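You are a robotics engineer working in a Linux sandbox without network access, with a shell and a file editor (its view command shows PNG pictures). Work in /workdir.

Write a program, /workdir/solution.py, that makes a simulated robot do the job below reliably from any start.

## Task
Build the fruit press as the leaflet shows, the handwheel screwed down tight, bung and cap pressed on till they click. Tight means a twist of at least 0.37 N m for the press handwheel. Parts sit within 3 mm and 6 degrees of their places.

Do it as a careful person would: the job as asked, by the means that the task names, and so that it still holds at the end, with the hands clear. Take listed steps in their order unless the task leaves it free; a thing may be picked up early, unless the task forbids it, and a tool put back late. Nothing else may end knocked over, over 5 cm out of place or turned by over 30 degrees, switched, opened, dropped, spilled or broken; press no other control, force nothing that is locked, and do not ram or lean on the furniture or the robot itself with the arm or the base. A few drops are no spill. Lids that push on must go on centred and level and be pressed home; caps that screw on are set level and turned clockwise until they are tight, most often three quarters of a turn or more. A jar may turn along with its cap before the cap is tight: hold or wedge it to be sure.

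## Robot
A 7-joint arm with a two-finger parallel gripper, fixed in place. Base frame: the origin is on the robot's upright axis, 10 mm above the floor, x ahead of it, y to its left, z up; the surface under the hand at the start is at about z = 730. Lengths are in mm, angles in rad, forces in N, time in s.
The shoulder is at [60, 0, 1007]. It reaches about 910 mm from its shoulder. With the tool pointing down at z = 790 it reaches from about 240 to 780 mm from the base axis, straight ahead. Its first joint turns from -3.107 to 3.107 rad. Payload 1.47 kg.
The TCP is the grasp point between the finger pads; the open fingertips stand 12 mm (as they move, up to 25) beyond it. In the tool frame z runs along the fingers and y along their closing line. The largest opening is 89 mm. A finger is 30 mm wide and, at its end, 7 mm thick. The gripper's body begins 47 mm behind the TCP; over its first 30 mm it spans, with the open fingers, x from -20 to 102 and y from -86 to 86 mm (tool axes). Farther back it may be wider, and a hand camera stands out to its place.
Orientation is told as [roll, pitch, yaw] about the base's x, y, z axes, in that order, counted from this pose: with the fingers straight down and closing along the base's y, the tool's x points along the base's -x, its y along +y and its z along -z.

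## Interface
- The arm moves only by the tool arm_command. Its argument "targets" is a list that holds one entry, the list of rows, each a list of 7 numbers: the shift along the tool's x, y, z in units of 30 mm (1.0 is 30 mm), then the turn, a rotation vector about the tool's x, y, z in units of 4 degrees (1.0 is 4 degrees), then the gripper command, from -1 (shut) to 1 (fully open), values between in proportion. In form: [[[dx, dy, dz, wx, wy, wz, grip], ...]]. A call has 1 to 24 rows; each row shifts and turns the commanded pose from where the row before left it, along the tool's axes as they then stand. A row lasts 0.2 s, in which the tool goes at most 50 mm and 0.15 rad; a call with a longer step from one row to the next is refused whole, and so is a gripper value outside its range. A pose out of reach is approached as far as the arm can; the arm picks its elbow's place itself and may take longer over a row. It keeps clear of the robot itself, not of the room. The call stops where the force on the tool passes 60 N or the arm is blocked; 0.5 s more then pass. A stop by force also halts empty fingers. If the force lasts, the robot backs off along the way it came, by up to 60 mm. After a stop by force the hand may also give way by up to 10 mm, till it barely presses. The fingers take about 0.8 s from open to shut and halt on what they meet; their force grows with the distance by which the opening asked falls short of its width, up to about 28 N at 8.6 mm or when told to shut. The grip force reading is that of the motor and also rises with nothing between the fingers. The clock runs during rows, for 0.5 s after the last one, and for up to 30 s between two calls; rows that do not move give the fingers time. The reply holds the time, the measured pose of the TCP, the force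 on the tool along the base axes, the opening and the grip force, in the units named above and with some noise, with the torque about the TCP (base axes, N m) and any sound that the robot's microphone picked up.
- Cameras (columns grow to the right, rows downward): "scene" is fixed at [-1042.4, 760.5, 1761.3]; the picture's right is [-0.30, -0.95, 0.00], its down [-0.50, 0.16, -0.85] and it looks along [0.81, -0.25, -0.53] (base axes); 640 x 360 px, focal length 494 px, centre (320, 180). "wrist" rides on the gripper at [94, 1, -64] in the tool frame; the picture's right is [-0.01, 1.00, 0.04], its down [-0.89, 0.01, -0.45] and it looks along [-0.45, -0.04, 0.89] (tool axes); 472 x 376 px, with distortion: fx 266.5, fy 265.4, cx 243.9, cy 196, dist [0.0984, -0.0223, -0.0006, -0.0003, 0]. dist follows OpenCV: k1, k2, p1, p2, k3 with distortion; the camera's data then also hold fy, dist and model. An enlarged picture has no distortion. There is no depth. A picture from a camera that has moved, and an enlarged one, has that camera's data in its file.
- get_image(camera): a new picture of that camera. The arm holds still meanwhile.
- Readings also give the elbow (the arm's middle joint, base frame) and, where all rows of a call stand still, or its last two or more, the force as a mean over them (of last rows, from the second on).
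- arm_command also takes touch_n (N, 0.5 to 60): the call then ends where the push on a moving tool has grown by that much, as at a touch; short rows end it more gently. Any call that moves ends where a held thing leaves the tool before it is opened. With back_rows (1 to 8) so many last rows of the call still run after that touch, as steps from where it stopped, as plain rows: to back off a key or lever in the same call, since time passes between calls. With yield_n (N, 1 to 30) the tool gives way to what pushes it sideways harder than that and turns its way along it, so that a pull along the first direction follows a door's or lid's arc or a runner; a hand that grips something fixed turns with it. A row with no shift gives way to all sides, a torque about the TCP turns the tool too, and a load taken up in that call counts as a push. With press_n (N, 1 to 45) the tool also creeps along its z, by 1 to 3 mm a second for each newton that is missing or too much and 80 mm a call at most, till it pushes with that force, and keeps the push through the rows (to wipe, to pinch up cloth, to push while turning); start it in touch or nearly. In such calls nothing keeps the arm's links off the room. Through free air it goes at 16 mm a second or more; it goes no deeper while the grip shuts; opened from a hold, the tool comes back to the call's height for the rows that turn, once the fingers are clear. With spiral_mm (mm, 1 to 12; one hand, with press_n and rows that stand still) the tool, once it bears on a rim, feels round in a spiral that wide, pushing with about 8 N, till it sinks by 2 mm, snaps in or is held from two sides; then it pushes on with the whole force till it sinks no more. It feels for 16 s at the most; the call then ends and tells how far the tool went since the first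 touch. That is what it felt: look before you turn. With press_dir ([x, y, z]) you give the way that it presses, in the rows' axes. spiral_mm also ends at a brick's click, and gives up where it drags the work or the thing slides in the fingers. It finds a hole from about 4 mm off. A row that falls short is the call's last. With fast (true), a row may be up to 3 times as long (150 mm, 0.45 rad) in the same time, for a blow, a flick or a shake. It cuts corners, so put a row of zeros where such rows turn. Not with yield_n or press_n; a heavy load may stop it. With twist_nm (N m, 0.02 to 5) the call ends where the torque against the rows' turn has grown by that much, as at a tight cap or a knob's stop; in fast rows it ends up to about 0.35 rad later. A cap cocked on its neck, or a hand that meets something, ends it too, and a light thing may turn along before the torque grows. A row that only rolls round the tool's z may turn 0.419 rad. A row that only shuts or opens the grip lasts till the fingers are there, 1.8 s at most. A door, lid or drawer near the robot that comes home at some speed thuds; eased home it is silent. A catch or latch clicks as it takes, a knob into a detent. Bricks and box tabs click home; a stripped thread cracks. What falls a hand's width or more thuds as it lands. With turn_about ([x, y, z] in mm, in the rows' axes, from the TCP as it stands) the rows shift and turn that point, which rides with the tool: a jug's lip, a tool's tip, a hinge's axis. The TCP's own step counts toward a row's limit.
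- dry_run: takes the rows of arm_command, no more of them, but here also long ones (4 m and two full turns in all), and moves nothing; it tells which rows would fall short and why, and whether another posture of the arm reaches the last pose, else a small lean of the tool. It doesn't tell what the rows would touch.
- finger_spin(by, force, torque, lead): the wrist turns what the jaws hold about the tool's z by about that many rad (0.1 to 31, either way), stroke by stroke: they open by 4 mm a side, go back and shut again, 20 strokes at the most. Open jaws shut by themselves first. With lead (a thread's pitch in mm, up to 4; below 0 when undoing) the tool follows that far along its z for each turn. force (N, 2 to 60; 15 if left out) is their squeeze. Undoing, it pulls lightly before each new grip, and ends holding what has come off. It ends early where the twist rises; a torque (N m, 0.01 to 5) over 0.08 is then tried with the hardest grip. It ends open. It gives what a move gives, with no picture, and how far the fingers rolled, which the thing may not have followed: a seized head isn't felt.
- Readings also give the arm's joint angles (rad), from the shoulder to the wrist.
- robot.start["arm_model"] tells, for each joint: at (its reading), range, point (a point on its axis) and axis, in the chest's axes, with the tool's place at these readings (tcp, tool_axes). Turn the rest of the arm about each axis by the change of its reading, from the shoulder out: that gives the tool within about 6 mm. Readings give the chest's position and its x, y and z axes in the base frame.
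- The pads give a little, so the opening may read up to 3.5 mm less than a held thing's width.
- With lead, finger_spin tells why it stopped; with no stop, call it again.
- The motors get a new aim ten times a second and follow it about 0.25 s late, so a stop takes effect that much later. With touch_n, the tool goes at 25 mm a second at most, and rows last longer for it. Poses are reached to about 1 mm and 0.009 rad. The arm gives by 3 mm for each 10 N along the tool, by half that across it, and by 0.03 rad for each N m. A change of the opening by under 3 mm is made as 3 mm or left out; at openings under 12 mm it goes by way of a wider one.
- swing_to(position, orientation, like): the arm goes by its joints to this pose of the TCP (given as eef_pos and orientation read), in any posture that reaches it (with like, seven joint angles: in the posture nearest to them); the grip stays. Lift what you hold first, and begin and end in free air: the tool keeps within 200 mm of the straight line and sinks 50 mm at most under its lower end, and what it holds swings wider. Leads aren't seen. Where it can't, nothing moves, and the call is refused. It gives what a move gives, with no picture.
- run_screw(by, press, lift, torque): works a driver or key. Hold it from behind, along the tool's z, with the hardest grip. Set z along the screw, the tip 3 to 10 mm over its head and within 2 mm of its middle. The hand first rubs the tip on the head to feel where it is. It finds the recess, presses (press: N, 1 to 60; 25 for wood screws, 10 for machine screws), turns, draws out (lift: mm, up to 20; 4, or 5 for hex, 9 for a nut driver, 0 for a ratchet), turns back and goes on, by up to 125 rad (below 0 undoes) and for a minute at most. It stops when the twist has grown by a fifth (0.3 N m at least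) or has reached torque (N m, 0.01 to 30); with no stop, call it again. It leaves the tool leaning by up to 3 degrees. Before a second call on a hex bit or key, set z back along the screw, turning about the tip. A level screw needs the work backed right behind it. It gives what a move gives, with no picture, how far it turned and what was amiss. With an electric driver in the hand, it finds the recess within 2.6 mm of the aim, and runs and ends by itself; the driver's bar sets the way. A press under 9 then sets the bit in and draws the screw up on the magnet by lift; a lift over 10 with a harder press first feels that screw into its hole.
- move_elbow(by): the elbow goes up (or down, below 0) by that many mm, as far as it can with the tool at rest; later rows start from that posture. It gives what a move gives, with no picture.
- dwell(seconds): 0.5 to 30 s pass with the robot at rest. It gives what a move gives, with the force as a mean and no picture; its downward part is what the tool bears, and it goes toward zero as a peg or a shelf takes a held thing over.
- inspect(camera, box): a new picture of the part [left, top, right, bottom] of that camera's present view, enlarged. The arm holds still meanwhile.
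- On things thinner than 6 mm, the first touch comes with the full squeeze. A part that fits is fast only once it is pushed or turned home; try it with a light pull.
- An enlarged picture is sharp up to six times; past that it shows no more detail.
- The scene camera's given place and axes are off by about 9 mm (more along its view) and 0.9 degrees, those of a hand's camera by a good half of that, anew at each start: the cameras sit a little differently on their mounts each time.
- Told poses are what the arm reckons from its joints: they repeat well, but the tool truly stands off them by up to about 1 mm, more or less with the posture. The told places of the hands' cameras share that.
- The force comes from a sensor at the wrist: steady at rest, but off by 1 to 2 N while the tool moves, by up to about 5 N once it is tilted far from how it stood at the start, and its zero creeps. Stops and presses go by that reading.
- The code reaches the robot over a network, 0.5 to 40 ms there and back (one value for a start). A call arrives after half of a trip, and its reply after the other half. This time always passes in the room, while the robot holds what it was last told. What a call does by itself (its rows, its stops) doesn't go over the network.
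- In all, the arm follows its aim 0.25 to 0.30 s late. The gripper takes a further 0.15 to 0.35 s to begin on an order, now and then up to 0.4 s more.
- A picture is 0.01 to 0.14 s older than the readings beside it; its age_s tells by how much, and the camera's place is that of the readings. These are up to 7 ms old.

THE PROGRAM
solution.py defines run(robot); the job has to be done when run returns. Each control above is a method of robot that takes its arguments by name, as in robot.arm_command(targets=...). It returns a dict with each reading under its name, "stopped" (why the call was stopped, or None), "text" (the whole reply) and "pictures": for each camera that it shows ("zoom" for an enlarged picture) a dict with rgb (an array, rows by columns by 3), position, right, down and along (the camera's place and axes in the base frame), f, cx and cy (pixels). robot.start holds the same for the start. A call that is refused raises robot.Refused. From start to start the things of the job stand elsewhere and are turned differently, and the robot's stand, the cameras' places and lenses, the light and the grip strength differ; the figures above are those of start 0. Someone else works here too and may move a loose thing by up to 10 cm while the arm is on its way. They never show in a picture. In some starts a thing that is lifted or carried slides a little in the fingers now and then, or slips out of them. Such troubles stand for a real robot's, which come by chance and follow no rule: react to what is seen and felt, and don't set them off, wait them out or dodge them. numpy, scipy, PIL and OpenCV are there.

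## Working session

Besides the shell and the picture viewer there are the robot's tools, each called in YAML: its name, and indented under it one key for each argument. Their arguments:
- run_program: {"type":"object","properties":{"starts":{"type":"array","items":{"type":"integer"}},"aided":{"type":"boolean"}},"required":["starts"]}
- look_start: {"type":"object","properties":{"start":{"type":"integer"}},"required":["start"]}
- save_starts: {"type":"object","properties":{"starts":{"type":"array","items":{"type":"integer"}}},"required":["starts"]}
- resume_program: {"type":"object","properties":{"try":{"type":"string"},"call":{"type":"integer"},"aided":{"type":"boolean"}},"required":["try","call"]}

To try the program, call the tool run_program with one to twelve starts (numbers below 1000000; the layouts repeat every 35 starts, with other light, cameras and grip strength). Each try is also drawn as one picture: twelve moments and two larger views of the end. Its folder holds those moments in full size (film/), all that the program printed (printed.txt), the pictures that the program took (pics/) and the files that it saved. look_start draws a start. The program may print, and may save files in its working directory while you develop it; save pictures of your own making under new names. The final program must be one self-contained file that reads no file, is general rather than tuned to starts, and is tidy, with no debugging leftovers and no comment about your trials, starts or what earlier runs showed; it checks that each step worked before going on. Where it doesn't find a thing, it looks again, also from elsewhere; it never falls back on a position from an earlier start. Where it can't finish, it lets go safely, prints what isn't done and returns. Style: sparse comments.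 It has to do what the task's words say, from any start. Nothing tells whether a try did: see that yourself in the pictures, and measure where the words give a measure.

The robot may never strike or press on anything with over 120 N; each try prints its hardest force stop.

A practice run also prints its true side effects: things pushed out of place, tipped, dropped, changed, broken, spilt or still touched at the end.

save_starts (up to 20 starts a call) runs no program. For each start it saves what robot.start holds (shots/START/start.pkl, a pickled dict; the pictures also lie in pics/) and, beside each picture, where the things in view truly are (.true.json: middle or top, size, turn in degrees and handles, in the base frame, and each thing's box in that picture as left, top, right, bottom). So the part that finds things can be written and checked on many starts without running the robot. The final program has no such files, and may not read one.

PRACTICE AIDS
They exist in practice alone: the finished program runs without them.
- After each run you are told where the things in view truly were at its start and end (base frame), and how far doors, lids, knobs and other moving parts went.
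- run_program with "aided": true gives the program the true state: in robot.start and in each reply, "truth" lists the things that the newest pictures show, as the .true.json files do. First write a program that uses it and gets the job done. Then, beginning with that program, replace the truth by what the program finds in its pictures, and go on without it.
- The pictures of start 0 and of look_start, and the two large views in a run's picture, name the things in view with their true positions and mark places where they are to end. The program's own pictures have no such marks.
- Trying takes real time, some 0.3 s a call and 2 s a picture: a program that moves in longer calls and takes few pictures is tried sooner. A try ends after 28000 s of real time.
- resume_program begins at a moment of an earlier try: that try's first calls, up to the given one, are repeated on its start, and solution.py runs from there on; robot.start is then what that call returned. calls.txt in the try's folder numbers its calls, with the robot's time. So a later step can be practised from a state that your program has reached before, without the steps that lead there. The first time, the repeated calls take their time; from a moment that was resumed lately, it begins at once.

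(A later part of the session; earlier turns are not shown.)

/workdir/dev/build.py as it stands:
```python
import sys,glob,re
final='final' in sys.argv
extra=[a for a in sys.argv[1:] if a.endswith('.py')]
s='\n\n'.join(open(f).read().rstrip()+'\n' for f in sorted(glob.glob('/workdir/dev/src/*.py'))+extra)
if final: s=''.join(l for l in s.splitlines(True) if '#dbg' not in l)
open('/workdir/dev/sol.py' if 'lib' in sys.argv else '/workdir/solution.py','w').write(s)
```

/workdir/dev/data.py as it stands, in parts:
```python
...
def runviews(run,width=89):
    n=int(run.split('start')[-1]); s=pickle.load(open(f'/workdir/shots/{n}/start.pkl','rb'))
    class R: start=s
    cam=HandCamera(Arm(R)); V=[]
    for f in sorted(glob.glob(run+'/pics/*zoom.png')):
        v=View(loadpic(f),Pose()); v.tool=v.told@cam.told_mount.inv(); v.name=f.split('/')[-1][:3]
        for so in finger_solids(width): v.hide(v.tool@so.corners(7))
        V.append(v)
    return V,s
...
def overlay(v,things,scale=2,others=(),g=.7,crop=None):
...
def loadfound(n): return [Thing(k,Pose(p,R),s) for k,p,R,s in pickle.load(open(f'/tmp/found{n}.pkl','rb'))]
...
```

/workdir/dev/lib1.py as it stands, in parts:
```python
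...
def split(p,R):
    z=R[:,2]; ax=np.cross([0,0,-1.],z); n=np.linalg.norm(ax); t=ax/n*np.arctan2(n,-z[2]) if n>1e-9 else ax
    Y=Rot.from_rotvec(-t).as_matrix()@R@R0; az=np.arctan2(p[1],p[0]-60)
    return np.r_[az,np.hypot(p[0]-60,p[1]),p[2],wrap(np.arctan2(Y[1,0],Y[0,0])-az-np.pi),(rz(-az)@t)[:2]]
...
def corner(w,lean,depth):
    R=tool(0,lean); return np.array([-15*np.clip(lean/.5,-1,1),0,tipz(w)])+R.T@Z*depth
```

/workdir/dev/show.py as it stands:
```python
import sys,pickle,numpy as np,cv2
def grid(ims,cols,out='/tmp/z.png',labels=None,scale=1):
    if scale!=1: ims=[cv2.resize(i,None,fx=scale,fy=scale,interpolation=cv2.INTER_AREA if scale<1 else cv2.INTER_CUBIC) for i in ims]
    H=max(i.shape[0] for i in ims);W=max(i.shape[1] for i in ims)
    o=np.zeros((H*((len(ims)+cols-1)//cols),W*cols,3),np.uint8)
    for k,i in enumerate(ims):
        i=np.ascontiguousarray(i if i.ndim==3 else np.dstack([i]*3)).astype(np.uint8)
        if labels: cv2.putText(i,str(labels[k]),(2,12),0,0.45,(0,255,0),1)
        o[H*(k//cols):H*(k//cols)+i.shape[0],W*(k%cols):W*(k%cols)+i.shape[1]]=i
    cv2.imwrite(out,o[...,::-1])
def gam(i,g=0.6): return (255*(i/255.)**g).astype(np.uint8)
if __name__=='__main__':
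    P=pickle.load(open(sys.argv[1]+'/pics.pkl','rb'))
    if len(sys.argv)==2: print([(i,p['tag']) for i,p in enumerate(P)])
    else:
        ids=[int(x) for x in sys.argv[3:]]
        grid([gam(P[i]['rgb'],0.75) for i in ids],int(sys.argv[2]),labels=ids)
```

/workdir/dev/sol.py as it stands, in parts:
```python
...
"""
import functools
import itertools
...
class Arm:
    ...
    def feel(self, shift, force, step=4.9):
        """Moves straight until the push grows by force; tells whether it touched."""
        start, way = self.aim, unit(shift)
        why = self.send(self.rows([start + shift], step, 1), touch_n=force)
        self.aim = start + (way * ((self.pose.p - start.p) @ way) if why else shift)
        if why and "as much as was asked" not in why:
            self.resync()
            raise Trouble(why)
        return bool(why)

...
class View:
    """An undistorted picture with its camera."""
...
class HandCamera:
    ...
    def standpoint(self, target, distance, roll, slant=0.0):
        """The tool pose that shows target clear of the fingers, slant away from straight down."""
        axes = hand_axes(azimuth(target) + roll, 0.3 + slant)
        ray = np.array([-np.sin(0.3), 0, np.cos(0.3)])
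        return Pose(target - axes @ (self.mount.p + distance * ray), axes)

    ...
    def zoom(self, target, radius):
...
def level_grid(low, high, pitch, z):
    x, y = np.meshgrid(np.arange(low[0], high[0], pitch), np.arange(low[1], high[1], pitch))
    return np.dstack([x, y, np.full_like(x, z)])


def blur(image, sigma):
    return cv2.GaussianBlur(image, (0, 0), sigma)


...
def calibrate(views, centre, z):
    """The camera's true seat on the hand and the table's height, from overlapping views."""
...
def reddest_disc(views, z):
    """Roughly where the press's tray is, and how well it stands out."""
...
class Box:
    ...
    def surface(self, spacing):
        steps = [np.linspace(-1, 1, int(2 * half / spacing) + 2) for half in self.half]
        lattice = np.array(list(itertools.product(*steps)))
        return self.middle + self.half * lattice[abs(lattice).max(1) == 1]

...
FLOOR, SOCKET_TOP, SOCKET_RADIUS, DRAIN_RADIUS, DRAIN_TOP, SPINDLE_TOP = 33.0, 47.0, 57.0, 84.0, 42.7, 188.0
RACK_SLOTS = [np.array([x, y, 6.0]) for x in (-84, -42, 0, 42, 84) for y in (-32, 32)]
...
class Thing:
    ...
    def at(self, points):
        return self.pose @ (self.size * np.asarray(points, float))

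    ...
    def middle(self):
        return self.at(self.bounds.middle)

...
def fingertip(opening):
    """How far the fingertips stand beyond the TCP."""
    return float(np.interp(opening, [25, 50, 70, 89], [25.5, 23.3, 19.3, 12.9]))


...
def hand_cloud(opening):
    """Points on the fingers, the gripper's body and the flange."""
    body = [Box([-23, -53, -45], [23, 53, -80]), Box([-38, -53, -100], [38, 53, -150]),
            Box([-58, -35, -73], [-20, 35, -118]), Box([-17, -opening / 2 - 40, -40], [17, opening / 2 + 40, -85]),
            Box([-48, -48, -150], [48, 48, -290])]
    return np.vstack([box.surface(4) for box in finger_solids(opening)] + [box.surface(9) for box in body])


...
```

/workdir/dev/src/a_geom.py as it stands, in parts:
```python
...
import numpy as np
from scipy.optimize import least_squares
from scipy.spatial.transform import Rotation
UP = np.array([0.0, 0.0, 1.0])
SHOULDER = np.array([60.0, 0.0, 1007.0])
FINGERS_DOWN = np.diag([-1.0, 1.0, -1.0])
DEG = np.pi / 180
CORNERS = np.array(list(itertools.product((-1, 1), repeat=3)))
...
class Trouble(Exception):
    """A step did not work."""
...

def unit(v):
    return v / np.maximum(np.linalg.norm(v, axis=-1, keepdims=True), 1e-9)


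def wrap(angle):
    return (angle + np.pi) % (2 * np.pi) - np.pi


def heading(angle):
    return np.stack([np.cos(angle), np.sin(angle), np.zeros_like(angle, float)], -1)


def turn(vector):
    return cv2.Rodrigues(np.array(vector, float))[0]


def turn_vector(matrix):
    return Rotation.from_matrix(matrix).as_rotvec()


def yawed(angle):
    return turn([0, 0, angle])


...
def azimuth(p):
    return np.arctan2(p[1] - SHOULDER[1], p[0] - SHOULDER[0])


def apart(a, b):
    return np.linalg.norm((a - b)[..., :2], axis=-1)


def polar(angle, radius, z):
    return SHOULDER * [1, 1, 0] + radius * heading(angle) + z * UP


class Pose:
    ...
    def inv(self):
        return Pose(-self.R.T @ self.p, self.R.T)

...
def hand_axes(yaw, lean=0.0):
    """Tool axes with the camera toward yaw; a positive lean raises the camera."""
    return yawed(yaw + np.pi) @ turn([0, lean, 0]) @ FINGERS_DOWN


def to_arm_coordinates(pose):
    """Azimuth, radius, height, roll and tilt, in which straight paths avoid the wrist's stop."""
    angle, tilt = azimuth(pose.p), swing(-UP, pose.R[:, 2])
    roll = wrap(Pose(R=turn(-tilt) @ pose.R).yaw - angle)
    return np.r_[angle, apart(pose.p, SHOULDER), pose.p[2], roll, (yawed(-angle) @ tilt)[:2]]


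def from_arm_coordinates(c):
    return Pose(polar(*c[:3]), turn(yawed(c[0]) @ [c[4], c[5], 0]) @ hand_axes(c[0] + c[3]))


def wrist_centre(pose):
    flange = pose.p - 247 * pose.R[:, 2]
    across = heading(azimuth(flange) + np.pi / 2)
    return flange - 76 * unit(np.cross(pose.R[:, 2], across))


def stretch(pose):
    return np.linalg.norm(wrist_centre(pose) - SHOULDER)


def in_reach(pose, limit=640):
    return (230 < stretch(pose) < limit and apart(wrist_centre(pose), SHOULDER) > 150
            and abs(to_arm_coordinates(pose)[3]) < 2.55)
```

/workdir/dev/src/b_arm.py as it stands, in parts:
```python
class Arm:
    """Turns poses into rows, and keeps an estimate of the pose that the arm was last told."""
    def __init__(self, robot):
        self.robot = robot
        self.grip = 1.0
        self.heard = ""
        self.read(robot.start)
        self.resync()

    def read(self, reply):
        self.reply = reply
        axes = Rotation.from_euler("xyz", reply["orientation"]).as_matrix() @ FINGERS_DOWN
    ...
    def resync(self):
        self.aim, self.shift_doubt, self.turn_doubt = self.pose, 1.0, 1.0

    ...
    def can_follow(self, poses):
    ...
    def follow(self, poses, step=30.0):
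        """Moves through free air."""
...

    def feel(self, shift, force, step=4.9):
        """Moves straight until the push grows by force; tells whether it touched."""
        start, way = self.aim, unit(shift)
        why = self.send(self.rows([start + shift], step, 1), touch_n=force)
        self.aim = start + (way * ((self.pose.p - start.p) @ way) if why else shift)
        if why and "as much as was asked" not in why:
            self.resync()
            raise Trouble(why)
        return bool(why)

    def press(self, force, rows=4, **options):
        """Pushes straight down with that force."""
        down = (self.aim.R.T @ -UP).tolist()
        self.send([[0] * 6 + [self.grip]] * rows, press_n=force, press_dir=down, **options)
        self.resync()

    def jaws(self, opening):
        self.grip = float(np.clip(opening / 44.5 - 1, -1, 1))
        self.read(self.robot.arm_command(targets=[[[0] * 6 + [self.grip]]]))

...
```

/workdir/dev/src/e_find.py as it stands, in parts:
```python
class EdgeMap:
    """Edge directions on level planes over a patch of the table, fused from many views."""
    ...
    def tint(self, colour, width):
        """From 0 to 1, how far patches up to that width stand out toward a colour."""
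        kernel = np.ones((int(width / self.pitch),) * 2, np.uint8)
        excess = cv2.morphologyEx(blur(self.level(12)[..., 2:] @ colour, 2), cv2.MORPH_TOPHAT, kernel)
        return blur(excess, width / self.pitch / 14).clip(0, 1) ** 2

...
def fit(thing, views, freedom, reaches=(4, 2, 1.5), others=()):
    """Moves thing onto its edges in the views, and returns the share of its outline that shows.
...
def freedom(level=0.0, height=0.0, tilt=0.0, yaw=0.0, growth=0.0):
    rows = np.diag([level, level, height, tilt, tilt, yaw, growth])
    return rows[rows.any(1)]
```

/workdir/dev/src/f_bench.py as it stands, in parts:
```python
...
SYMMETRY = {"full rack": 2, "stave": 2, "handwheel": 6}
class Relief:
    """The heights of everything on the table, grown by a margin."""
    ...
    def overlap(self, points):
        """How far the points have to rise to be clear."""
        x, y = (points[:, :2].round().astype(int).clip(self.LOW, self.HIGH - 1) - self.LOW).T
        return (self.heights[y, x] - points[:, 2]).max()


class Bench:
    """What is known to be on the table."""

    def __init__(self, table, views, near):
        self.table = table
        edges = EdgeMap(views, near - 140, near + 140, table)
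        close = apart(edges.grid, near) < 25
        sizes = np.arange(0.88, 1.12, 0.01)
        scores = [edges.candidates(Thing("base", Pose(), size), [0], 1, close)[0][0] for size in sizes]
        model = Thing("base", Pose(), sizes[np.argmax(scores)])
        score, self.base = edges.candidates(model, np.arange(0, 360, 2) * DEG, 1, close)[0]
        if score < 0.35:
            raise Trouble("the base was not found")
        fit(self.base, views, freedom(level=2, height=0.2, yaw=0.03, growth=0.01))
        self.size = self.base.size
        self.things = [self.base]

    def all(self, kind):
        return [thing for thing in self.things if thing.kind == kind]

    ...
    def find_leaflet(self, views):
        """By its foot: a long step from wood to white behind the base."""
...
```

```bash
cd /workdir && python3 - <<'E'
p='dev/src/e_find.py'; s=open(p).read()
s=s.replace('''        excess = cv2.morphologyEx(blur(self.level(12)[..., 2:] @ colour, 2), cv2.MORPH_TOPHAT, kernel)
''','''        image = blur(self.level(12)[..., 2:] @ colour, 3 / self.pitch)
        ground = cv2.morphologyEx(image, cv2.MORPH_OPEN, kernel)
        usual = np.median([np.median(view.tone[::8, ::8] @ colour) for view in self.views])
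        excess = image - ground - (ground - usual - 0.4).clip(0)
''')
open(p,'w').write(s)
p='dev/src/a_geom.py'; s=open(p).read()
s=s[:s.index('def in_reach')]+'''def in_reach(pose, limit=640):
    wrist = wrist_centre(pose) - SHOULDER
    return 235 < np.linalg.norm(wrist) < limit and np.hypot(*wrist[:2]) > 190 and abs(to_arm_coordinates(pose)[3]) < 2.55


def within_reach(c):
    """The pose at these arm coordinates, moved in or out as far as the arm needs."""
    for _ in range(60):
        pose = from_arm_coordinates(c)
        far, near = stretch(pose) > 642, apart(wrist_centre(pose), SHOULDER) < 190
        if not far and not near:
            break
        c[1] += -5 if far else 5
    return pose


def upright_posture(pose):
    """Rough joint angles that reach the pose with the elbow straight up."""
    upper, fore, upper_bend, fore_bend = 297.7, 351.2, 0.177, 0.2225
    wrist, c = wrist_centre(pose) - SHOULDER, to_arm_coordinates(pose)
    span = min(np.linalg.norm(wrist), upper + fore - 1)
    shoulder = (np.arctan2(np.hypot(*wrist[:2]), wrist[2]) - upper_bend
                - np.arccos((upper ** 2 + span ** 2 - fore ** 2) / (2 * upper * span)))
    elbow = np.arccos((span ** 2 - upper ** 2 - fore ** 2) / (2 * upper * fore)) + upper_bend + fore_bend
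    return np.array([np.arctan2(wrist[1], wrist[0]), shoulder, 0, elbow, 0, np.pi - shoulder - elbow + c[5], -c[3]])
'''
open(p,'w').write(s)
p='dev/src/b_arm.py'; s=open(p).read()
s=s.replace('''    def feel(self''','''    def straighten(self):
        """Brings the elbow upright while the tool stays put."""
        angles = Rotation.from_matrix(self.aim.R @ FINGERS_DOWN).as_euler("xyz")
        try:
            self.read(self.robot.swing_to(position=self.aim.p.tolist(), orientation=angles.tolist(),
                                          like=upright_posture(self.aim).tolist()))
        except self.robot.Refused:
            return
        self.resync()

    def feel(self''')
open(p,'w').write(s)
p='dev/src/f_bench.py'; s=open(p).read()
s=s.replace('''    def __init__(self, table, views, near):
        self.table = table
        edges = EdgeMap(views, near - 140, near + 140, table)
''','''    def __init__(self):
        self.table, self.size, self.base, self.things = 740.0, 1.0, None, []

    def find_base(self, views, near):
        edges = EdgeMap(views, near - 140, near + 140, self.table)
''')
open(p,'w').write(s)
E
cat > dev/src/g_mover.py <<'E'
BALL = unit(Box([-1, -1, -1], [1, 1, 0]).surface(0.3))


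class Mover:
    """Takes the hand from place to place, clear of what is on the table."""

    def __init__(self, robot):
        self.arm = Arm(robot)
        self.camera = HandCamera(self.arm)
        self.bench = Bench()
        self.held, self.hold = None, None
        housing = self.camera.mount @ Box([-25, -22, -26], [25, 22, 4]).surface(8)
        bracket = np.linspace([30, 0, -118], self.camera.mount @ [0, 0, -20], 8)[:, None] + CORNERS * [8, 6, 8]
        self.camera_cloud = np.vstack([housing, *bracket])

    def cloud(self, pose, *openings):
        """Points on the hand, its camera, the wrist and the near end of the forearm."""
        wrist, posture = wrist_centre(pose), upright_posture(pose)
        elbow = SHOULDER + 298 * yawed(posture[0]) @ turn([0, posture[1] + 0.177, 0]) @ UP
        joints = np.vstack([np.linspace(pose @ [0, 0, -247], wrist, 3), np.linspace(wrist, elbow, 8)[1:4]])
        hand = np.vstack([self.camera_cloud] + [hand_cloud(round(opening)) for opening in openings])
        return np.vstack([pose @ hand, *(joints[:, None] + 58 * BALL)])

    def straight_path(self, goal):
        a, b = to_arm_coordinates(self.arm.aim), to_arm_coordinates(goal)
        d = b - a
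        steps = max(np.hypot(d[0] * max(a[1], b[1]), d[1]) / 30, np.linalg.norm([d[0] + d[3], d[4], d[5]]) / 0.125)
        return np.linspace(a, b, 3 * int(steps) + 4)

    def can_reach(self, goal):
        return self.arm.can_follow([within_reach(c) for c in self.straight_path(goal + 60 * UP)[3::3]] + [goal])

    def route(self, goal, openings):
        """Poses from above here to above the goal, as low as is safe."""
        path, relief = self.straight_path(goal), self.bench.relief(12, [self.held])
        load = self.hold @ (self.held.size * self.held.frame) if self.held else np.zeros((0, 3))
        for _ in range(2):
            for c in path:
                pose = within_reach(c)
                c[2] += max(0, relief.overlap(np.vstack([self.cloud(pose, *openings), pose @ load])))
        z = maximum_filter1d(path[:, 2], 7)
        path[:, 2] = np.minimum(np.maximum.accumulate(z), np.maximum.accumulate(z[::-1])[::-1])
        return [within_reach(c) for c in path[::3]]

    def go(self, goal, opening=None):
        """Rises, crosses and comes down to the goal."""
        arm = self.arm
        for second_try in (False, True):
            poses = self.route(goal, [arm.width] if opening is None else np.linspace(arm.width, opening, 3))
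            try:
                rise = np.linspace(to_arm_coordinates(arm.aim), to_arm_coordinates(arm.aim + UP * (poses[0].p - arm.aim.p)), 4)
                if rise[-1, 2] > rise[0, 2] + 2:
                    arm.follow([within_reach(c) for c in rise[1:]], 18)
                if second_try or abs(arm.reply["joint angles"][2]) > 0.5:
                    arm.straighten()
                if opening is not None:
                    arm.grip = opening / 44.5 - 1
                arm.follow(poses[1:], 34)
                break
            except OutOfReach:
                if second_try:
                    raise
        if np.linalg.norm(poses[-1].p - goal.p) > 0.3:
            arm.follow([goal], 16)

    def standpoints(self, target, distance, angles):
        """Goes to one viewpoint after another, leaving out those that are out of reach."""
        relief = self.bench.relief(12, [self.held])
        for roll, slant in angles:
            pose = within_reach(to_arm_coordinates(self.camera.standpoint(target, distance, roll, slant)))
            pose += UP * max(0, relief.overlap(self.cloud(pose, 89)))
            if self.can_reach(pose):
                self.go(pose, 89)
                yield pose

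    def size_up_base(self):
        """Finds the base, and calibrates the hand camera on the table round it."""
        bench, camera = self.bench, self.camera
        self.arm.follow([self.arm.aim + UP * max(0, bench.table + 370 - self.arm.aim.p[2])])
        self.arm.straighten()
        scene = View(self.arm.robot.get_image(camera="scene")["pictures"]["scene"], Pose())
        centre = reddest_disc([scene], bench.table + 45)[0]
        behind = Pose(centre * [1, 1, 0] + bench.table * UP, yawed(azimuth(centre))) @ Pose([110, 0, 0])
        bench.things = [Thing("leaflet", behind, 1.1)]
        wide, close = [], []
        for _ in self.standpoints(centre, 380, [(2.2, 0), (1.1, 0.35), (0, 0), (0, 0.3), (-1.1, 0.35), (-2.2, 0), (-1.5, -0.35)]):
            wide.append(camera.take())
            close.append(camera.zoom(centre, 130))
        tiles = self.scan(azimuth(centre), 65 * DEG)
        camera.correction, bench.table = calibrate(wide + tiles, centre, bench.table)
        for view in close:
            view.camera = view.told @ camera.correction
        bench.find_base(close, reddest_disc(wide, bench.table + 45)[0])
        bench.find_leaflet(wide + tiles)
        return tiles

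    def scan(self, middle, half_angle):
        tiles = []
        for angle in np.linspace(middle + half_angle, middle - half_angle, int(half_angle / 0.11) + 1):
            pose = Pose(polar(angle + 0.12, 560, self.bench.table + 400), hand_axes(angle + 0.12 - np.pi / 2, 0.2))
            try:
                self.go(pose, 89)
            except OutOfReach:
                continue
            tiles += [self.camera.take((0, 0, 0.55, 0.55)), self.camera.take((0.45, 0, 1, 0.55))]
        return tiles
E
python3 - <<'E'
p='/workdir/dev/src/a_geom.py'; s=open(p).read()
s=s.replace("from scipy.optimize","from scipy.ndimage import maximum_filter1d\nfrom scipy.optimize").replace('''def unit(v)''','''class OutOfReach(Trouble):
    """The arm could not get there."""


class Missing(Trouble):
    """A part is not where it was."""


def unit(v)''')
open(p,'w').write(s)
p='/workdir/dev/src/b_arm.py'; s=open(p).read()
s=s.replace('''            self.resync()
            raise Trouble(why)
        goal =''','''            self.resync()
            print("   follow stopped:", self.reply["text"][:400])  #dbg
            raise (Trouble if "force" in why or "blocked" in why else OutOfReach)(why)
        goal =''')
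open(p,'w').write(s)
E
cat > /workdir/dev/src/h_handler.py <<'E'
Grasp = collections.namedtuple("Grasp", "tool width opening cost")

# For upright parts: the width between the pads, the height of the fingertips, and the hand's leans in degrees.
GRIPS = {
    "bung": (20.5, 20, (0,)), "drain grid": (23.6, 7.5, (38,)), "pressing plate": (34.8, 43, (35, 41)),
    "block": (51.4, 6, (35, 43, 50)), "thrust ring": (34, 2, (0, 30, 45)), "handwheel": (50.1, 4, (0,)),
    "cap": (21.3, 6, (0,)), "stave": (10, 76, (25,)), "hoop": (15.3, 10.5, (0,)),
}
FAR_LEANS = (0, 20, 35, 45, 52)


def pinch(point, yaw, lean, width, inset=12.0):
    """The tool pose that has point on the fingertips' edge, near its low corner."""
    axes = hand_axes(yaw, lean)
    return Pose(point - axes @ [-inset * np.clip(lean / 0.43, -1, 1), 0, fingertip(width)], axes)


def grasps(thing, leans=None):
    """Ways to take an upright part, with the tool's pose in the part's frame."""
    width, height, own_leans = GRIPS[thing.kind]
    width, height = width * thing.size, height * thing.size
    yaws = np.linspace(0, 2 * np.pi, SYMMETRY.get(thing.kind, 24), endpoint=False)
    for (rank, lean), yaw, slack in itertools.product(enumerate(leans or own_leans), yaws, (14, 7)):
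        point = UP * max(height, 2 + 8 * np.sin(lean * DEG) * (lean < 25) + 3 * np.sin(lean * DEG))
        if thing.kind == "stave":
            tool = pinch(point, yaw + np.pi / 2, lean * DEG, width, 4.5)
        elif thing.kind == "hoop":
            for side in (-1, 1):
                tool = pinch(point + 61.2 * thing.size * heading(yaw + side * np.pi / 2), yaw, lean * DEG, width)
                yield Grasp(tool, width, width + slack, rank + 7 / slack)
            continue
        else:
            tool = pinch(point, yaw, lean * DEG, width, 12 if thing.kind != "handwheel" else 9)
        yield Grasp(tool, width, width + slack, rank + 7 / slack)


def lying_grasps(thing, table):
    """Ways to take a part that lies on its side: across it, or by its ends."""
    axis = thing.pose.R[:, 2]
    along, length = np.arctan2(axis[1], axis[0]), 2 * thing.bounds.half[2] * thing.size
    corners = thing.at(thing.frame)
    for quarter, lean, share in itertools.product(range(4), (57, 45, -33, 0, 30), (0.6, 0.7, 0.8, 0.9)):
        if quarter % 2 and (length > 60 or share > 0.6):
            continue
        yaw = along + quarter * np.pi / 2
        width = np.ptp(corners @ heading(yaw + np.pi / 2))
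        point = thing.pose @ [0, 0, length * (0.5 if quarter % 2 else share)]
        point[2] = max(table, point[2] - thing.middle[2] + corners[:, 2].min()) + 2
        tool = thing.pose.inv() @ pinch(point, yaw, lean * DEG, width, 15)
        for slack in (14, 7):
            yield Grasp(tool, width, width + slack, 7 / slack + 3 * share + 3 * (quarter % 2))


def turned(pose, count):
    return [pose @ Pose(R=yawed(2 * np.pi * k / count)) for k in range(count)]


class Handler(Mover):
    """Picks parts up and puts them down."""

    def awkwardness(self, pose, openings, reliefs):
        """A cost for working at this pose; infinite where the hand cannot be."""
        if not in_reach(pose):
            return np.inf
        cloud = self.cloud(pose, *openings)
        tight = next((cost for cost, relief in reliefs if relief.overlap(cloud) <= 0), np.inf)
        return tight + 0.2 * to_arm_coordinates(pose)[3] ** 2 + max(0, stretch(pose) - 615) / 15

    def plan(self, thing, options, goals, ignore=()):
        """The best grasp that can bring thing to one of the goals, and that goal; or None."""
        margins = ((0, 8), (1, 4), (3, 2), (8, 0))
        around = [(cost, self.bench.relief(margin, [thing])) for cost, margin in margins]
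        there = [(cost, self.bench.relief(margin, [thing, *ignore])) for cost, margin in margins]
        options = [(g.cost + self.awkwardness(thing.pose @ g.tool, (g.width, g.opening), around), g) for g in options]
        plans = []
        for cost, grasp in sorted(options, key=lambda option: option[0]):
            if cost == np.inf or len({id(plan[1]) for plan in plans}) > 5:
                break
            for goal in goals:
                total = cost + self.awkwardness(goal @ grasp.tool, (grasp.width, grasp.width + 7), there)
                if total < np.inf:
                    plans.append((total, grasp, goal))
        refused = set()
        for total, grasp, goal in sorted(plans, key=lambda plan: plan[0]):
            if len(refused) > 8 or refused & {id(grasp), id(goal)}:
                continue
            if not self.can_reach(thing.pose @ grasp.tool):
                refused.add(id(grasp))
            elif not self.can_reach(goal @ grasp.tool):
                refused.add(id(goal))
            else:
                print("   plan %.1f" % total, to_arm_coordinates(thing.pose @ grasp.tool), to_arm_coordinates(goal @ grasp.tool))  #dbg
                return grasp, goal
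        return None

    def others(self, thing):
        return [other for other in self.bench.things if other is not thing and apart(other.middle, thing.middle) < 200]

    def check_place(self, thing):
        """Refines where a part is from a close look, just before it is gripped."""
        view = self.camera.zoom(thing.middle, thing.radius + 12)
        seen = Thing(thing.kind, thing.pose, thing.size)
        loose = freedom(level=3, yaw=0.08, tilt=0.02 * (thing.kind == "stave"), growth=0.01)
        support = fit(seen, [view], loose, (6, 3, 1.5), self.others(thing))
        print("   check", thing.kind, "%.2f" % support, seen.middle - thing.middle, "yaw %.1f tilt %.1f s %.3f" % (np.linalg.norm(turn_vector(seen.pose.R @ thing.pose.R.T)) / DEG, seen.pose.tilt / DEG, seen.size / thing.size))  #dbg
        dump("check", [view], [seen], self.others(thing))  #dbg
        if support < 0.16:
            raise Missing(f"the {thing.kind} is not where it was")
        thing.pose = seen.pose

    def take(self, thing, grasp):
        arm = self.arm
        clear = np.ptp(thing.at(thing.frame)[:, 2]).clip(0, 22) + 4
        self.go(thing.pose @ grasp.tool + (clear + 22) * UP, grasp.opening)
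        self.check_place(thing)
        pose = thing.pose @ grasp.tool
        arm.follow([pose + clear * UP], 12)
        if arm.feel(-clear * UP, 5) and arm.pose.p[2] > pose.p[2] + 2:
            raise Missing(f"the fingers met something beside the {thing.kind}")
        arm.jaws(0)
        print("   grip w %.1f of %.1f" % (arm.width, grasp.width), pose.inv() @ arm.pose.p, arm.force)  #dbg
        if not -4.5 < arm.width - grasp.width < 2.5:
            arm.jaws(grasp.opening)
            raise Missing(f"the fingers did not close on the {thing.kind}")
        self.held, self.hold = thing, grasp.tool.inv() + (arm.pose.inv() @ pose.p) * [1, 0, 1]

    def check_hold(self, view):
        """Measures how the held part sits in the fingers, and returns how far it has slid."""
        thing, tool = self.held, self.arm.pose
        thing.pose = tool @ self.hold
        before = thing.at(thing.frame)
        x, y, z = tool.R.T
        lever = thing.pose.p - tool @ [0, 0, 18]
        loose = np.array([np.r_[shift + np.cross(spin, lever), spin, 0] for shift, spin in (
            (x, 0 * x), (z, 0 * x), (0.3 * y, 0 * x), (0 * x, 0.04 * y), (0 * x, 0.003 * x), (0 * x, 0.003 * z))])
        seen = Thing(thing.kind, thing.pose, thing.size)
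        support = fit(seen, [view], np.vstack([loose * 0.3, freedom(growth=0.02)]), (4, 2, 1.5), self.others(thing))
        print("   hold", "%.2f" % support, "foot", (seen.pose.p - thing.pose.p) @ yawed(tool.yaw), "turn", turn_vector(seen.pose.R @ thing.pose.R.T) @ tool.R / DEG, "s %.3f" % (seen.size / thing.size))  #dbg
        dump("hold", [view], [seen], self.others(thing))  #dbg
        thing.pose = seen.pose
        self.hold = tool.inv() @ seen.pose
        return np.linalg.norm(thing.at(thing.frame) - before, axis=1).max()

    def let_go(self, slack=8):
        self.held.pose = self.arm.pose @ self.hold
        self.held = None
        self.arm.jaws(self.arm.width + slack)

    def clear_spots(self, thing):
        """Roomy places on the table, well within reach."""
        bench = self.bench
        grid = level_grid(bench.base.pose.p - 600, bench.base.pose.p + 600, 15, bench.table).reshape(-1, 3)
        grid = grid[[cv2.pointPolygonTest(bench.extent, p[:2], True) > -10 for p in grid]]
        relief = bench.relief(0, [thing])
        room = cv2.distanceTransform((relief.heights < bench.table + 2).astype(np.uint8), cv2.DIST_L2, 5)
        x, y = (grid[:, :2].astype(int) - Relief.LOW).T
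        room = room[y, x] - thing.bounds.half[:2].max()
        merit = room.clip(None, 75) - 0.2 * abs(apart(grid, SHOULDER) - 540) - 0.04 * apart(grid, thing.middle)
        merit[room < 12] = -np.inf
        while merit.max() > -np.inf:
            spot = grid[merit.argmax()]
            merit[apart(grid, spot) < 70] = -np.inf
            yield spot

    def set_down(self, goal):
        self.go(goal @ self.hold.inv() + 14 * UP)
        self.check_hold(self.camera.zoom(self.arm.pose @ self.hold @ self.held.bounds.middle, self.held.radius + 12))
        self.arm.follow([goal @ self.hold.inv() + 6 * UP], 8)
        if not self.arm.feel(-12 * UP, 3, 1.5):
            raise Trouble(f"the {self.held.kind} did not meet the table")
        print("   down", (self.arm.pose @ self.hold).p - goal.p)  #dbg
        thing = self.held
        self.let_go()
        thing.pose = goal

    def rearrange(self, thing):
        """Stands a part up, or brings it to where it is easier to take."""
        lying = thing.pose.tilt > 1
        options = list(lying_grasps(thing, self.bench.table) if lying else grasps(thing, FAR_LEANS))
        spots = list(itertools.islice(self.clear_spots(thing), 3))
        choices = [turned(Pose(spot), 12) for spot in spots]
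        if lying:
            level = Pose(R=yawed(-np.arctan2(*thing.pose.R[1::-1, 2]))) @ (thing.pose + -thing.middle * [1, 1, 0] + -self.bench.table * UP)
            choices += [[Pose(spot, yawed(azimuth(spot) + yaw)) @ level for yaw in (0, -0.6, 0.6)] for spot in spots]
        for goals in choices:
            plan = self.plan(thing, options, goals)
            if plan:
                self.take(thing, plan[0])
                return self.set_down(plan[1])
        raise Trouble(f"the hand cannot get at the {thing.kind}")

    def fetch(self, thing, goals, ignore=()):
        """Takes a part so that it can go to one of the goals, and returns that goal."""
        for _ in range(4):
            plan = thing.pose.tilt < 1 and self.plan(thing, grasps(thing), goals, ignore)
            if plan:
                self.take(thing, plan[0])
                return plan[1]
            self.rearrange(thing)
        raise Trouble(f"no grip was found for the {thing.kind}")
E
cat > /workdir/dev/src/i_steps.py <<'E'
LYING = turn([0, np.pi / 2, 0])
PARTS = ("hoop", "pressing plate", "block", "block", "handwheel", "thrust ring", "bung", "cap", "drain grid")
PROBES = [radius * heading(2 * np.pi * k / count) for radius, count in ((0, 1), (1.5, 6), (3.0, 12)) for k in range(count)]


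class Builder(Handler):
    def take_stock(self):
        bench = self.bench
        tiles = self.size_up_base()
        reach = np.array([polar(azimuth(bench.base.pose.p) + angle, radius, 0) for angle in np.linspace(-1.3, 1.3, 9) for radius in (200, 950)])
        edges = EdgeMap(tiles, reach.min(0), reach.max(0), bench.table, 2.0)
        score, rack = bench.spot("full rack", edges)
        bench.things.append(Thing("rack", rack.pose, bench.size))
        bench.things += [Thing("stave", Pose(rack.at(slot), rack.pose.R), bench.size) for slot in RACK_SLOTS]
        for kind in PARTS:
            score, thing = bench.spot(kind, edges, LYING if kind == "bung" else np.eye(3))
            print(kind, "%.2f" % score, thing.middle)  #dbg
            bench.things.append(thing)
        bench.extent = cv2.convexHull(np.vstack([thing.at(thing.frame)[:, :2] for thing in bench.things]).astype(np.float32))

    def seat(self, height, radius=0.0, angle=0.0):
        base = self.bench.base
        return Pose(base.at(radius * heading(angle) + height * UP), base.pose.R @ yawed(angle))

    def line_up(self, goal, gap):
        """Hovers over a goal on the base, and returns the tool pose for it as the hand camera sees it."""
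        base, thing = self.bench.base, self.held
        self.go(goal @ self.hold.inv() + gap * UP)
        view = self.camera.zoom(self.arm.pose @ self.hold @ thing.bounds.middle, thing.radius + 15)
        self.check_hold(view)
        seen = Thing("base", base.pose, base.size)
        views = [view, self.camera.zoom(base.at([0, 0, 60]), 115)]
        support = fit(seen, views, freedom(level=1, height=0.5, yaw=0.003), (3, 1.5), self.others(base))
        print("   base", "%.2f" % support, (seen.pose.p - base.pose.p) @ yawed(self.arm.pose.yaw), "%.2f" % (wrap(seen.pose.yaw - base.pose.yaw) / DEG))  #dbg
        dump("base", views, [seen], self.others(base))  #dbg
        return seen.pose @ base.pose.inv() @ goal @ self.hold.inv()

    def engage(self, mouth, depth):
        """Feels the held part into, or onto, what begins at the pose mouth."""
        arm, tool = self.arm, self.line_up(mouth, 10)
        for offset in PROBES:
            arm.follow([arm.aim + UP * (tool.p + 3.5 - arm.aim.p), tool + offset + 3.5 * UP], 8)
            touched = arm.feel(-(3.5 + depth) * UP, 3.5, 1.5)
            print("   probe", offset, touched, (arm.pose.p - tool.p) @ yawed(tool.yaw), arm.force)  #dbg
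            if not touched or arm.pose.p[2] < tool.p[2] - 0.6 * depth:
                return tool
        raise Trouble(f"the {self.held.kind} would not go in")

    def lower(self, height, force=6):
        """Lowers the held part till it bears, and returns how far its foot is above that height."""
        foot = lambda: (self.arm.pose @ self.hold).p[2] - height
        if foot() < 8 or not self.arm.feel(-(foot() - 4) * UP, force):
            self.arm.feel(-(foot() + 4) * UP, force, 1.5)
        print("   lower %.1f" % foot(), self.arm.force)  #dbg
        return foot()

    def thread(self, thing, height):
        """Slides a part down the spindle."""
        top, seat = self.seat(SPINDLE_TOP), self.seat(height)
        deepest = seat + UP * max(0, top.p[2] - seat.p[2] - (100 if thing.kind == "drain grid" else 200))
        goal = self.fetch(thing, turned(deepest, 24))
        self.engage(Pose(top.p, goal.R), 6)
        if self.lower(deepest.p[2]) > 3:
            raise Trouble(f"the {thing.kind} does not go down")
        self.let_go()
        thing.pose = Pose(seat.p, goal.R)

    def set_stave(self, thing, socket):
        seat = self.seat(FLOOR, SOCKET_RADIUS, socket * np.pi / 5)
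        goal = self.fetch(thing, turned(seat, 2), self.bench.all("stave"))
        self.engage(goal + (SOCKET_TOP - FLOOR) * thing.size * UP, 6)
        if self.lower(seat.p[2], 4) > 3:
            raise Trouble("the stave does not go down")
        self.let_go()
        thing.pose = goal

    def set_bung(self, thing):
        mouth = self.seat(DRAIN_TOP, DRAIN_RADIUS)
        goal = self.fetch(thing, turned(mouth + -9 * UP, 24))
        tool = self.engage(Pose(mouth.p, goal.R), 4)
        for force in (10, 25, 45):
            self.arm.press(force)
            print("   press", force, self.arm.pose.p - tool.p, self.arm.force, self.arm.reply["text"][-200:])  #dbg
        self.let_go()
        thing.pose = goal
E
cat > /workdir/dev/src/z_dbg.py <<'E'
import pickle, time  #dbg
DUMPS = []  #dbg
def dump(tag, views, things, others=()):  #dbg
    pack = lambda ts: [(t.kind, t.pose.p, t.pose.R, t.size) for t in ts]  #dbg
    DUMPS.append(tag); pickle.dump(([dict(rgb=v.rgb, f=v.f, c=v.centre, p=v.camera.p, R=v.camera.R, clear=np.packbits(v.clear), tp=v.tool.p, tR=v.tool.R) for v in views], pack(things), pack(others)), open("d%03d_%s_%s.pkl" % (len(DUMPS), tag, things[0].kind.replace(" ", "")), "wb"))  #dbg
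def save_state(b, name):  #dbg
    pickle.dump(([(t.kind, t.pose.p, t.pose.R, t.size) for t in b.bench.things], b.bench.table, b.bench.extent, b.camera.correction.p, b.camera.correction.R, b.camera.lens, b.camera.told_mount.p, b.camera.told_mount.R), open(name, "wb"))  #dbg
E
cat > /workdir/dev/e12.py <<'E'
def run(robot):
    b=Builder(robot); t0=time.time()
    b.take_stock(); save_state(b,'state.pkl'); B=b.bench
    def say(x): print(x,b.arm.reply['t'],round(time.time()-t0),round(time.process_time()))
    say('bung'); b.set_bung(B.all('bung')[0])
    say('grid'); b.thread(B.all('drain grid')[0],FLOOR)
    for k,st in enumerate(B.all('stave')[:3]):
        say('stave'); b.set_stave(st,k)
    b.go(b.arm.aim+UP*100); say('end')
E
cd /workdir && python3 dev/build.py dev/e12.py && python3 -c "import solution"
```

```text
Traceback (most recent call last):
  File "<string>", line 1, in <module>
    import solution
  File "/workdir/solution.py", line 939, in <module>
    Grasp = collections.namedtuple("Grasp", "tool width opening cost")
            ^^^^^^^^^^^
NameError: name 'collections' is not defined. Did you forget to import 'collections'?
```

run_program:
  starts: [0]

```text
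start 0: the program crashed; ended at 0 s after 0 calls; force stops 0; side effects: none; picture: runs/020_start0/film.png
truly, at the start (base frame, mm): oak stave middle [-2.0, 480.0, 782.0], turned -103.0 degrees; oak stave middle [40.0, 470.0, 782.0], turned -103.0 degrees; oak stave middle [82.0, 461.0, 782.0], turned -103.0 degrees; oak stave middle [123.0, 451.0, 782.0], turned -103.0 degrees; oak stave middle [165.0, 442.0, 782.0], turned -103.0 degrees; oak stave middle [13.0, 543.0, 782.0], turned -103.0 degrees; oak stave middle [54.0, 534.0, 782.0], turned -103.0 degrees; oak stave middle [96.0, 524.0, 782.0], turned -103.0 degrees; oak stave middle [138.0, 515.0, 782.0], turned -103.0 degrees; oak stave middle [179.0, 505.0, 782.0], turned -103.0 degrees; basket hoop middle [464.0, 130.0, 741.0], turned -166.0 degrees; drain grid middle [600.0, -76.0, 739.0], turned -120.0 degrees; pressing plate middle [797.0, 195.0, 761.0], turned -133.0 degrees; pressing block middle [705.0, -110.0, 741.0], turned -142.0 degrees; pressing block middle [644.0, 24.0, 741.0], turned 125.0 degrees; thrust ring middle [267.0, 198.0, 734.0], turned -125.0 degrees
truly, at the end (base frame, mm): oak stave middle [-2.0, 480.0, 782.0], turned -103.0 degrees; oak stave middle [40.0, 470.0, 782.0], turned -103.0 degrees; oak stave middle [82.0, 461.0, 782.0], turned -103.0 degrees; oak stave middle [123.0, 451.0, 782.0], turned -103.0 degrees; oak stave middle [165.0, 442.0, 782.0], turned -103.0 degrees; oak stave middle [13.0, 543.0, 782.0], turned -103.0 degrees; oak stave middle [54.0, 534.0, 782.0], turned -103.0 degrees; oak stave middle [96.0, 524.0, 782.0], turned -103.0 degrees; oak stave middle [138.0, 515.0, 782.0], turned -103.0 degrees; oak stave middle [179.0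, 505.0, 782.0], turned -103.0 degrees; basket hoop middle [464.0, 130.0, 741.0], turned -166.0 degrees; drain grid middle [600.0, -76.0, 739.0], turned -120.0 degrees; pressing plate middle [797.0, 195.0, 761.0], turned -133.0 degrees; pressing block middle [705.0, -110.0, 741.0], turned -142.0 degrees; pressing block middle [644.0, 24.0, 741.0], turned 125.0 degrees; thrust ring middle [267.0, 198.0, 734.0], turned -125.0 degrees
Traceback (most recent call last):
  File "solution.py", line 939, in <module>
    Grasp = collections.namedtuple("Grasp", "tool width opening cost")
            ^^^^^^^^^^^
NameError: name 'collections' is not defined. Did you forget to import 'collections'?
```

```bash
cd /workdir && sed -i 's/^import functools/import collections\nimport functools/' dev/src/a_geom.py && cat > dev/mock.py <<'E'
from data import *
import sol
class Fake:
    class Refused(Exception): pass
    def __init__(s,n):
        s.start=pickle.load(open(f'/workdir/shots/{n}/start.pkl','rb')); s.pose=Pose(s.start['eef_pos'],FINGERS_DOWN); s.w=89; s.t=0; s.calls=0; s.grab=0; s.b=None; s.worst=0
    def reply(s,stopped=None,heard=None):
        s.calls+=1
        return dict(t=round(s.t),eef_pos=s.pose.p.tolist(),orientation=Rotation.from_matrix(s.pose.R@FINGERS_DOWN).as_euler('xyz'),width=s.w,ft_force=[0,0,0],moment=[0,0,0],stopped=stopped,heard=heard,text='',**{'joint angles':[0]*7})
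    def arm_command(s,targets,**o):
        assert 1<=len(targets[0])<=24
        for r in targets[0]:
            r=np.array(r); assert np.linalg.norm(r[:3])*30<=50 and (np.linalg.norm(r[3:6])*4*DEG<=.15 or not r[3:5].any()) and abs(r[6])<=1
            s.pose=s.pose@Pose(r[:3]*30,turn(r[3:6]*4*DEG)); s.t+=.2; s.w=max((r[6]+1)*44.5,s.grab if r[6]==-1 else 0)
            s.worst=max(s.worst,stretch(s.pose))
            if 'touch_n' in o and s.b.held and ((s.pose@s.b.hold)@(s.b.held.frame*s.b.held.size))[:,2].min()<s.b.bench.table: return s.reply('as much as was asked')
        s.t+=.5; return s.reply(heard='click' if 'press_n' in o else None)
    def dry_run(s,targets): assert len(targets[0])<=24; s.calls+=1; return dict(text='')
    def swing_to(s,**k): return s.reply()
    def dwell(s,**k): return s.reply()
def builder(n,quiet=True):
    r=Fake(n); b=Builder(r); r.b=b; B=b.bench; T=loadfound(n)
    B.base=T[0]; B.size=B.base.size; B.table=T[1].pose.p[2]; rack=T[2]
    B.things=T[:2]+[Thing('rack',rack.pose,B.size)]+[Thing('stave',Pose(rack.at(q),rack.pose.R),B.size) for q in RACK_SLOTS]+T[3:]
    B.extent=cv2.convexHull(np.vstack([t.at(t.frame)[:,:2] for t in B.things]).astype(np.float32))
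    az=azimuth(B.base.pose.p); r.pose=Pose(polar(az,500,1140),hand_axes(az)); b.arm.read(r.reply()); b.arm.resync()
    b.camera.zoom=lambda *a:None; sol.fit=lambda *a,**k:.5; sol.dump=lambda *a:None
    if quiet: sol.print=lambda *a,**k:None
    take=b.take
    def t2(thing,g): r.grab=g.width; take(thing,g); r.takes.append((thing.kind,g))
    b.take=t2; r.takes=[]
    return b,r
E
cat > /tmp/m.py <<'E'
import sys; sys.path.insert(0,'/workdir/dev')
from mock import *
b,r=builder(0,False); B=b.bench; t0=time.time()
def say(x): print(x,r.t,r.calls,round(time.time()-t0))
say('bung'); b.set_bung(B.all('bung')[0])
say('grid'); b.thread(B.all('drain grid')[0],FLOOR)
for k,st in enumerate(B.all('stave')[:2]):
    say('stave'); b.set_stave(st,k)
say('end')
E
python3 /tmp/m.py | grep -v "check\|hold\|base"
```

```text
bung 0 1 0
   plan 6.1 [  1.5 368.2 760.5   1.8  -0.6  -0.1] [  1.1 538.3 760.5   1.   -0.5   0.3]
   grip w 38.6 of 38.6 [ 0. -0.  0.] [0 0 0]
   down [ 0.  -0.  -0.7]
   plan 2.7 [  1.1 545.4 761.5  -0.6   0.3   0.5] [  1.1 516.4 758.3  -0.1  -0.1  -1. ]
   grip w 20.6 of 20.6 [0. 0. 0.] [0 0 0]
   down [ 0.  -0.  -0.7]
   plan 3.5 [  1.1 537.9 775.7  -0.1   0.    0. ] [  0.7 414.5 810.4  -0.1   0.    0. ]
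   grip w 20.8 of 20.8 [0. 0. 0.] [0 0 0]
   probe [0. 0. 0.] False [-0.  0. -4.] [0 0 0]
   heard click 47
   press 10 [-0. -0. -4.] [0 0 0] 
   heard click 48
   press 25 [-0. -0. -4.] [0 0 0] 
   heard click 49
   press 45 [-0. -0. -4.] [0 0 0] 
grid 50.10000000000011 42 2
   plan 3.5 [ -0.1 540.  765.   -0.1  -0.1  -0.7] [  0.8 488.  856.4  -0.2  -0.1  -0.7]
   grip w 24.0 of 24.0 [ 0. -0.  0.] [0 0 0]
   probe [0. 0. 0.] False [ 0. -0. -6.] [0 0 0]
   lower -4.0 [0 0 0]
stave 74.30000000000035 58 3
   plan 8.8 [  1.3 511.6 838.3   0.    0.   -0.4] [  0.7 437.4 866.   -1.2  -0.4  -0.2]
   grip w 10.2 of 10.2 [0. 0. 0.] [0 0 0]
   probe [0. 0. 0.] False [-0. -0. -6.] [0 0 0]
   lower -4.0 [0 0 0]
stave 94.60000000000055 73 3
   plan 8.6 [  1.3 446.6 838.3   0.    0.   -0.4] [  0.7 457.7 866.   -0.5  -0.2  -0.4]
   grip w 10.2 of 10.2 [-0.  0.  0.] [0 0 0]
   probe [0. 0. 0.] False [-0. -0. -6.] [0 0 0]
   lower -4.0 [0 0 0]
end 115.10000000000075 88 3
```

```bash
cd /workdir && python3 dev/build.py dev/e12.py && python3 -c "import solution"
```

```text
(no output)
```

run_program:
  starts: [0]

```text
start 0: the program crashed; ended at 93 s after 84 calls; force stops 0; side effects: press bung is still touched; picture: runs/021_start0/film.png
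truly, at the start (base frame, mm): oak stave middle [-2.0, 480.0, 782.0], turned -103.0 degrees; oak stave middle [40.0, 470.0, 782.0], turned -103.0 degrees; oak stave middle [82.0, 461.0, 782.0], turned -103.0 degrees; oak stave middle [123.0, 451.0, 782.0], turned -103.0 degrees; oak stave middle [165.0, 442.0, 782.0], turned -103.0 degrees; oak stave middle [13.0, 543.0, 782.0], turned -103.0 degrees; oak stave middle [54.0, 534.0, 782.0], turned -103.0 degrees; oak stave middle [96.0, 524.0, 782.0], turned -103.0 degrees; oak stave middle [138.0, 515.0, 782.0], turned -103.0 degrees; oak stave middle [179.0, 505.0, 782.0], turned -103.0 degrees; basket hoop middle [464.0, 130.0, 741.0], turned -166.0 degrees; drain grid middle [600.0, -76.0, 739.0], turned -120.0 degrees; pressing plate middle [797.0, 195.0, 761.0], turned -133.0 degrees; pressing block middle [705.0, -110.0, 741.0], turned -142.0 degrees; pressing block middle [644.0, 24.0, 741.0], turned 125.0 degrees; thrust ring middle [267.0, 198.0, 734.0], turned -125.0 degrees
truly, at the end (base frame, mm): oak stave middle [-2.0, 480.0, 782.0], turned -103.0 degrees; oak stave middle [40.0, 470.0, 782.0], turned -103.0 degrees; oak stave middle [82.0, 461.0, 782.0], turned -103.0 degrees; oak stave middle [123.0, 451.0, 782.0], turned -103.0 degrees; oak stave middle [165.0, 442.0, 782.0], turned -103.0 degrees; oak stave middle [13.0, 543.0, 782.0], turned -103.0 degrees; oak stave middle [54.0, 534.0, 782.0], turned -103.0 degrees; oak stave middle [96.0, 524.0, 782.0], turned -103.0 degrees; oak stave middle [138.0, 515.0, 782.0], turned -103.0 degrees; oak stave middle [179.0, 505.0, 782.0], turned -103.0 degrees; basket hoop middle [464.0, 130.0, 741.0], turned -166.0 degrees; drain grid middle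 [600.0, -76.0, 739.0], turned -120.0 degrees; pressing plate middle [797.0, 195.0, 761.0], turned -133.0 degrees; pressing block middle [705.0, -110.0, 741.0], turned -142.0 degrees; pressing block middle [644.0, 24.0, 741.0], turned 125.0 degrees; thrust ring middle [267.0, 198.0, 734.0], turned -125.0 degrees
cal 5621 [  1.5   1.2   8.1  -2.3   3.4   7.7 730.1] 0.28
hoop 0.20 [464.3 129.8 740.6]
pressing plate 0.22 [797.  194.2 760.6]
block 0.22 [644.2  23.3 740.3]
block 0.20 [ 704.9 -110.6  740.3]
handwheel 0.10 [639.7 162.6 739.3]
thrust ring 0.17 [268.  197.5 734.2]
bung 0.10 [ 98.3 366.4 740.3]
cap 0.20 [165.2 319.3 740.3]
drain grid 0.26 [600.6 -77.1 738.3]
bung 55.2 74 26
   plan 5.9 [  1.5 368.4 756.4  -1.4   0.    0. ] [  1.1 538.  756.4  -1.   -0.    0. ]
   check bung 0.24 [ 4.3  3.4 -0. ] yaw 6.4 tilt 90.0 s 1.000
Traceback (most recent call last):
  File "solution.py", line 1242, in run
    say('bung'); b.set_bung(B.all('bung')[0])
                 ~~~~~~~~~~^^^^^^^^^^^^^^^^^^
  File "solution.py", line 1220, in set_bung
    goal = self.fetch(thing, turned(mouth + -9 * UP, 24))
  File "solution.py", line 1138, in fetch
    self.rearrange(thing)
    ~~~~~~~~~~~~~~^^^^^^^
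  File "solution.py", line 1127, in rearrange
    self.take(thing, plan[0])
    ~~~~~~~~~^^^^^^^^^^^^^^^^
  File "solution.py", line 1058, in take
    raise Missing(f"the fingers met something beside the {thing.kind}")
<run_path>.Missing: the fingers met something beside the bung
```

```bash
cd /workdir && cat >> dev/data.py <<'E'
def loaddump(f):
    V,T,O=pickle.load(open(f,'rb')); vs=[]
    for d in V:
        v=View(dict(rgb=d['rgb'],f=d['f'],cx=d['c'][0]+.5,cy=d['c'][1]+.5,position=d['p'],right=d['R'][:,0],down=d['R'][:,1],along=d['R'][:,2]),Pose())
        v.clear=np.unpackbits(d['clear'])[:v.clear.size].reshape(v.clear.shape); v.tool=Pose(d['tp'],d['tR']); vs.append(v)
    un=lambda ts:[Thing(k,Pose(p,R),s) for k,p,R,s in ts]
    return vs,un(T),un(O)
E
cat > dev/dv.py <<'E'
# dv.py run cols scale pattern...
from data import *
ims=[];L=[]
for pat in sys.argv[4:]:
    for f in sorted(glob.glob(f'/workdir/runs/{sys.argv[1]}/d*{pat}*.pkl')):
        V,T,O=loaddump(f)
        for v in V:
            v.rgb=v.rgb.copy(); v.rgb[...,2][v.clear==0]|=64
            ims.append(overlay(v,T,float(sys.argv[3]),O)); L.append(f.split('/')[-1][:-4])
grid(ims,int(sys.argv[2]),labels=L)
E
python3 dev/dv.py 021_start0 1 1.5 check
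```

```text
(no output)
```

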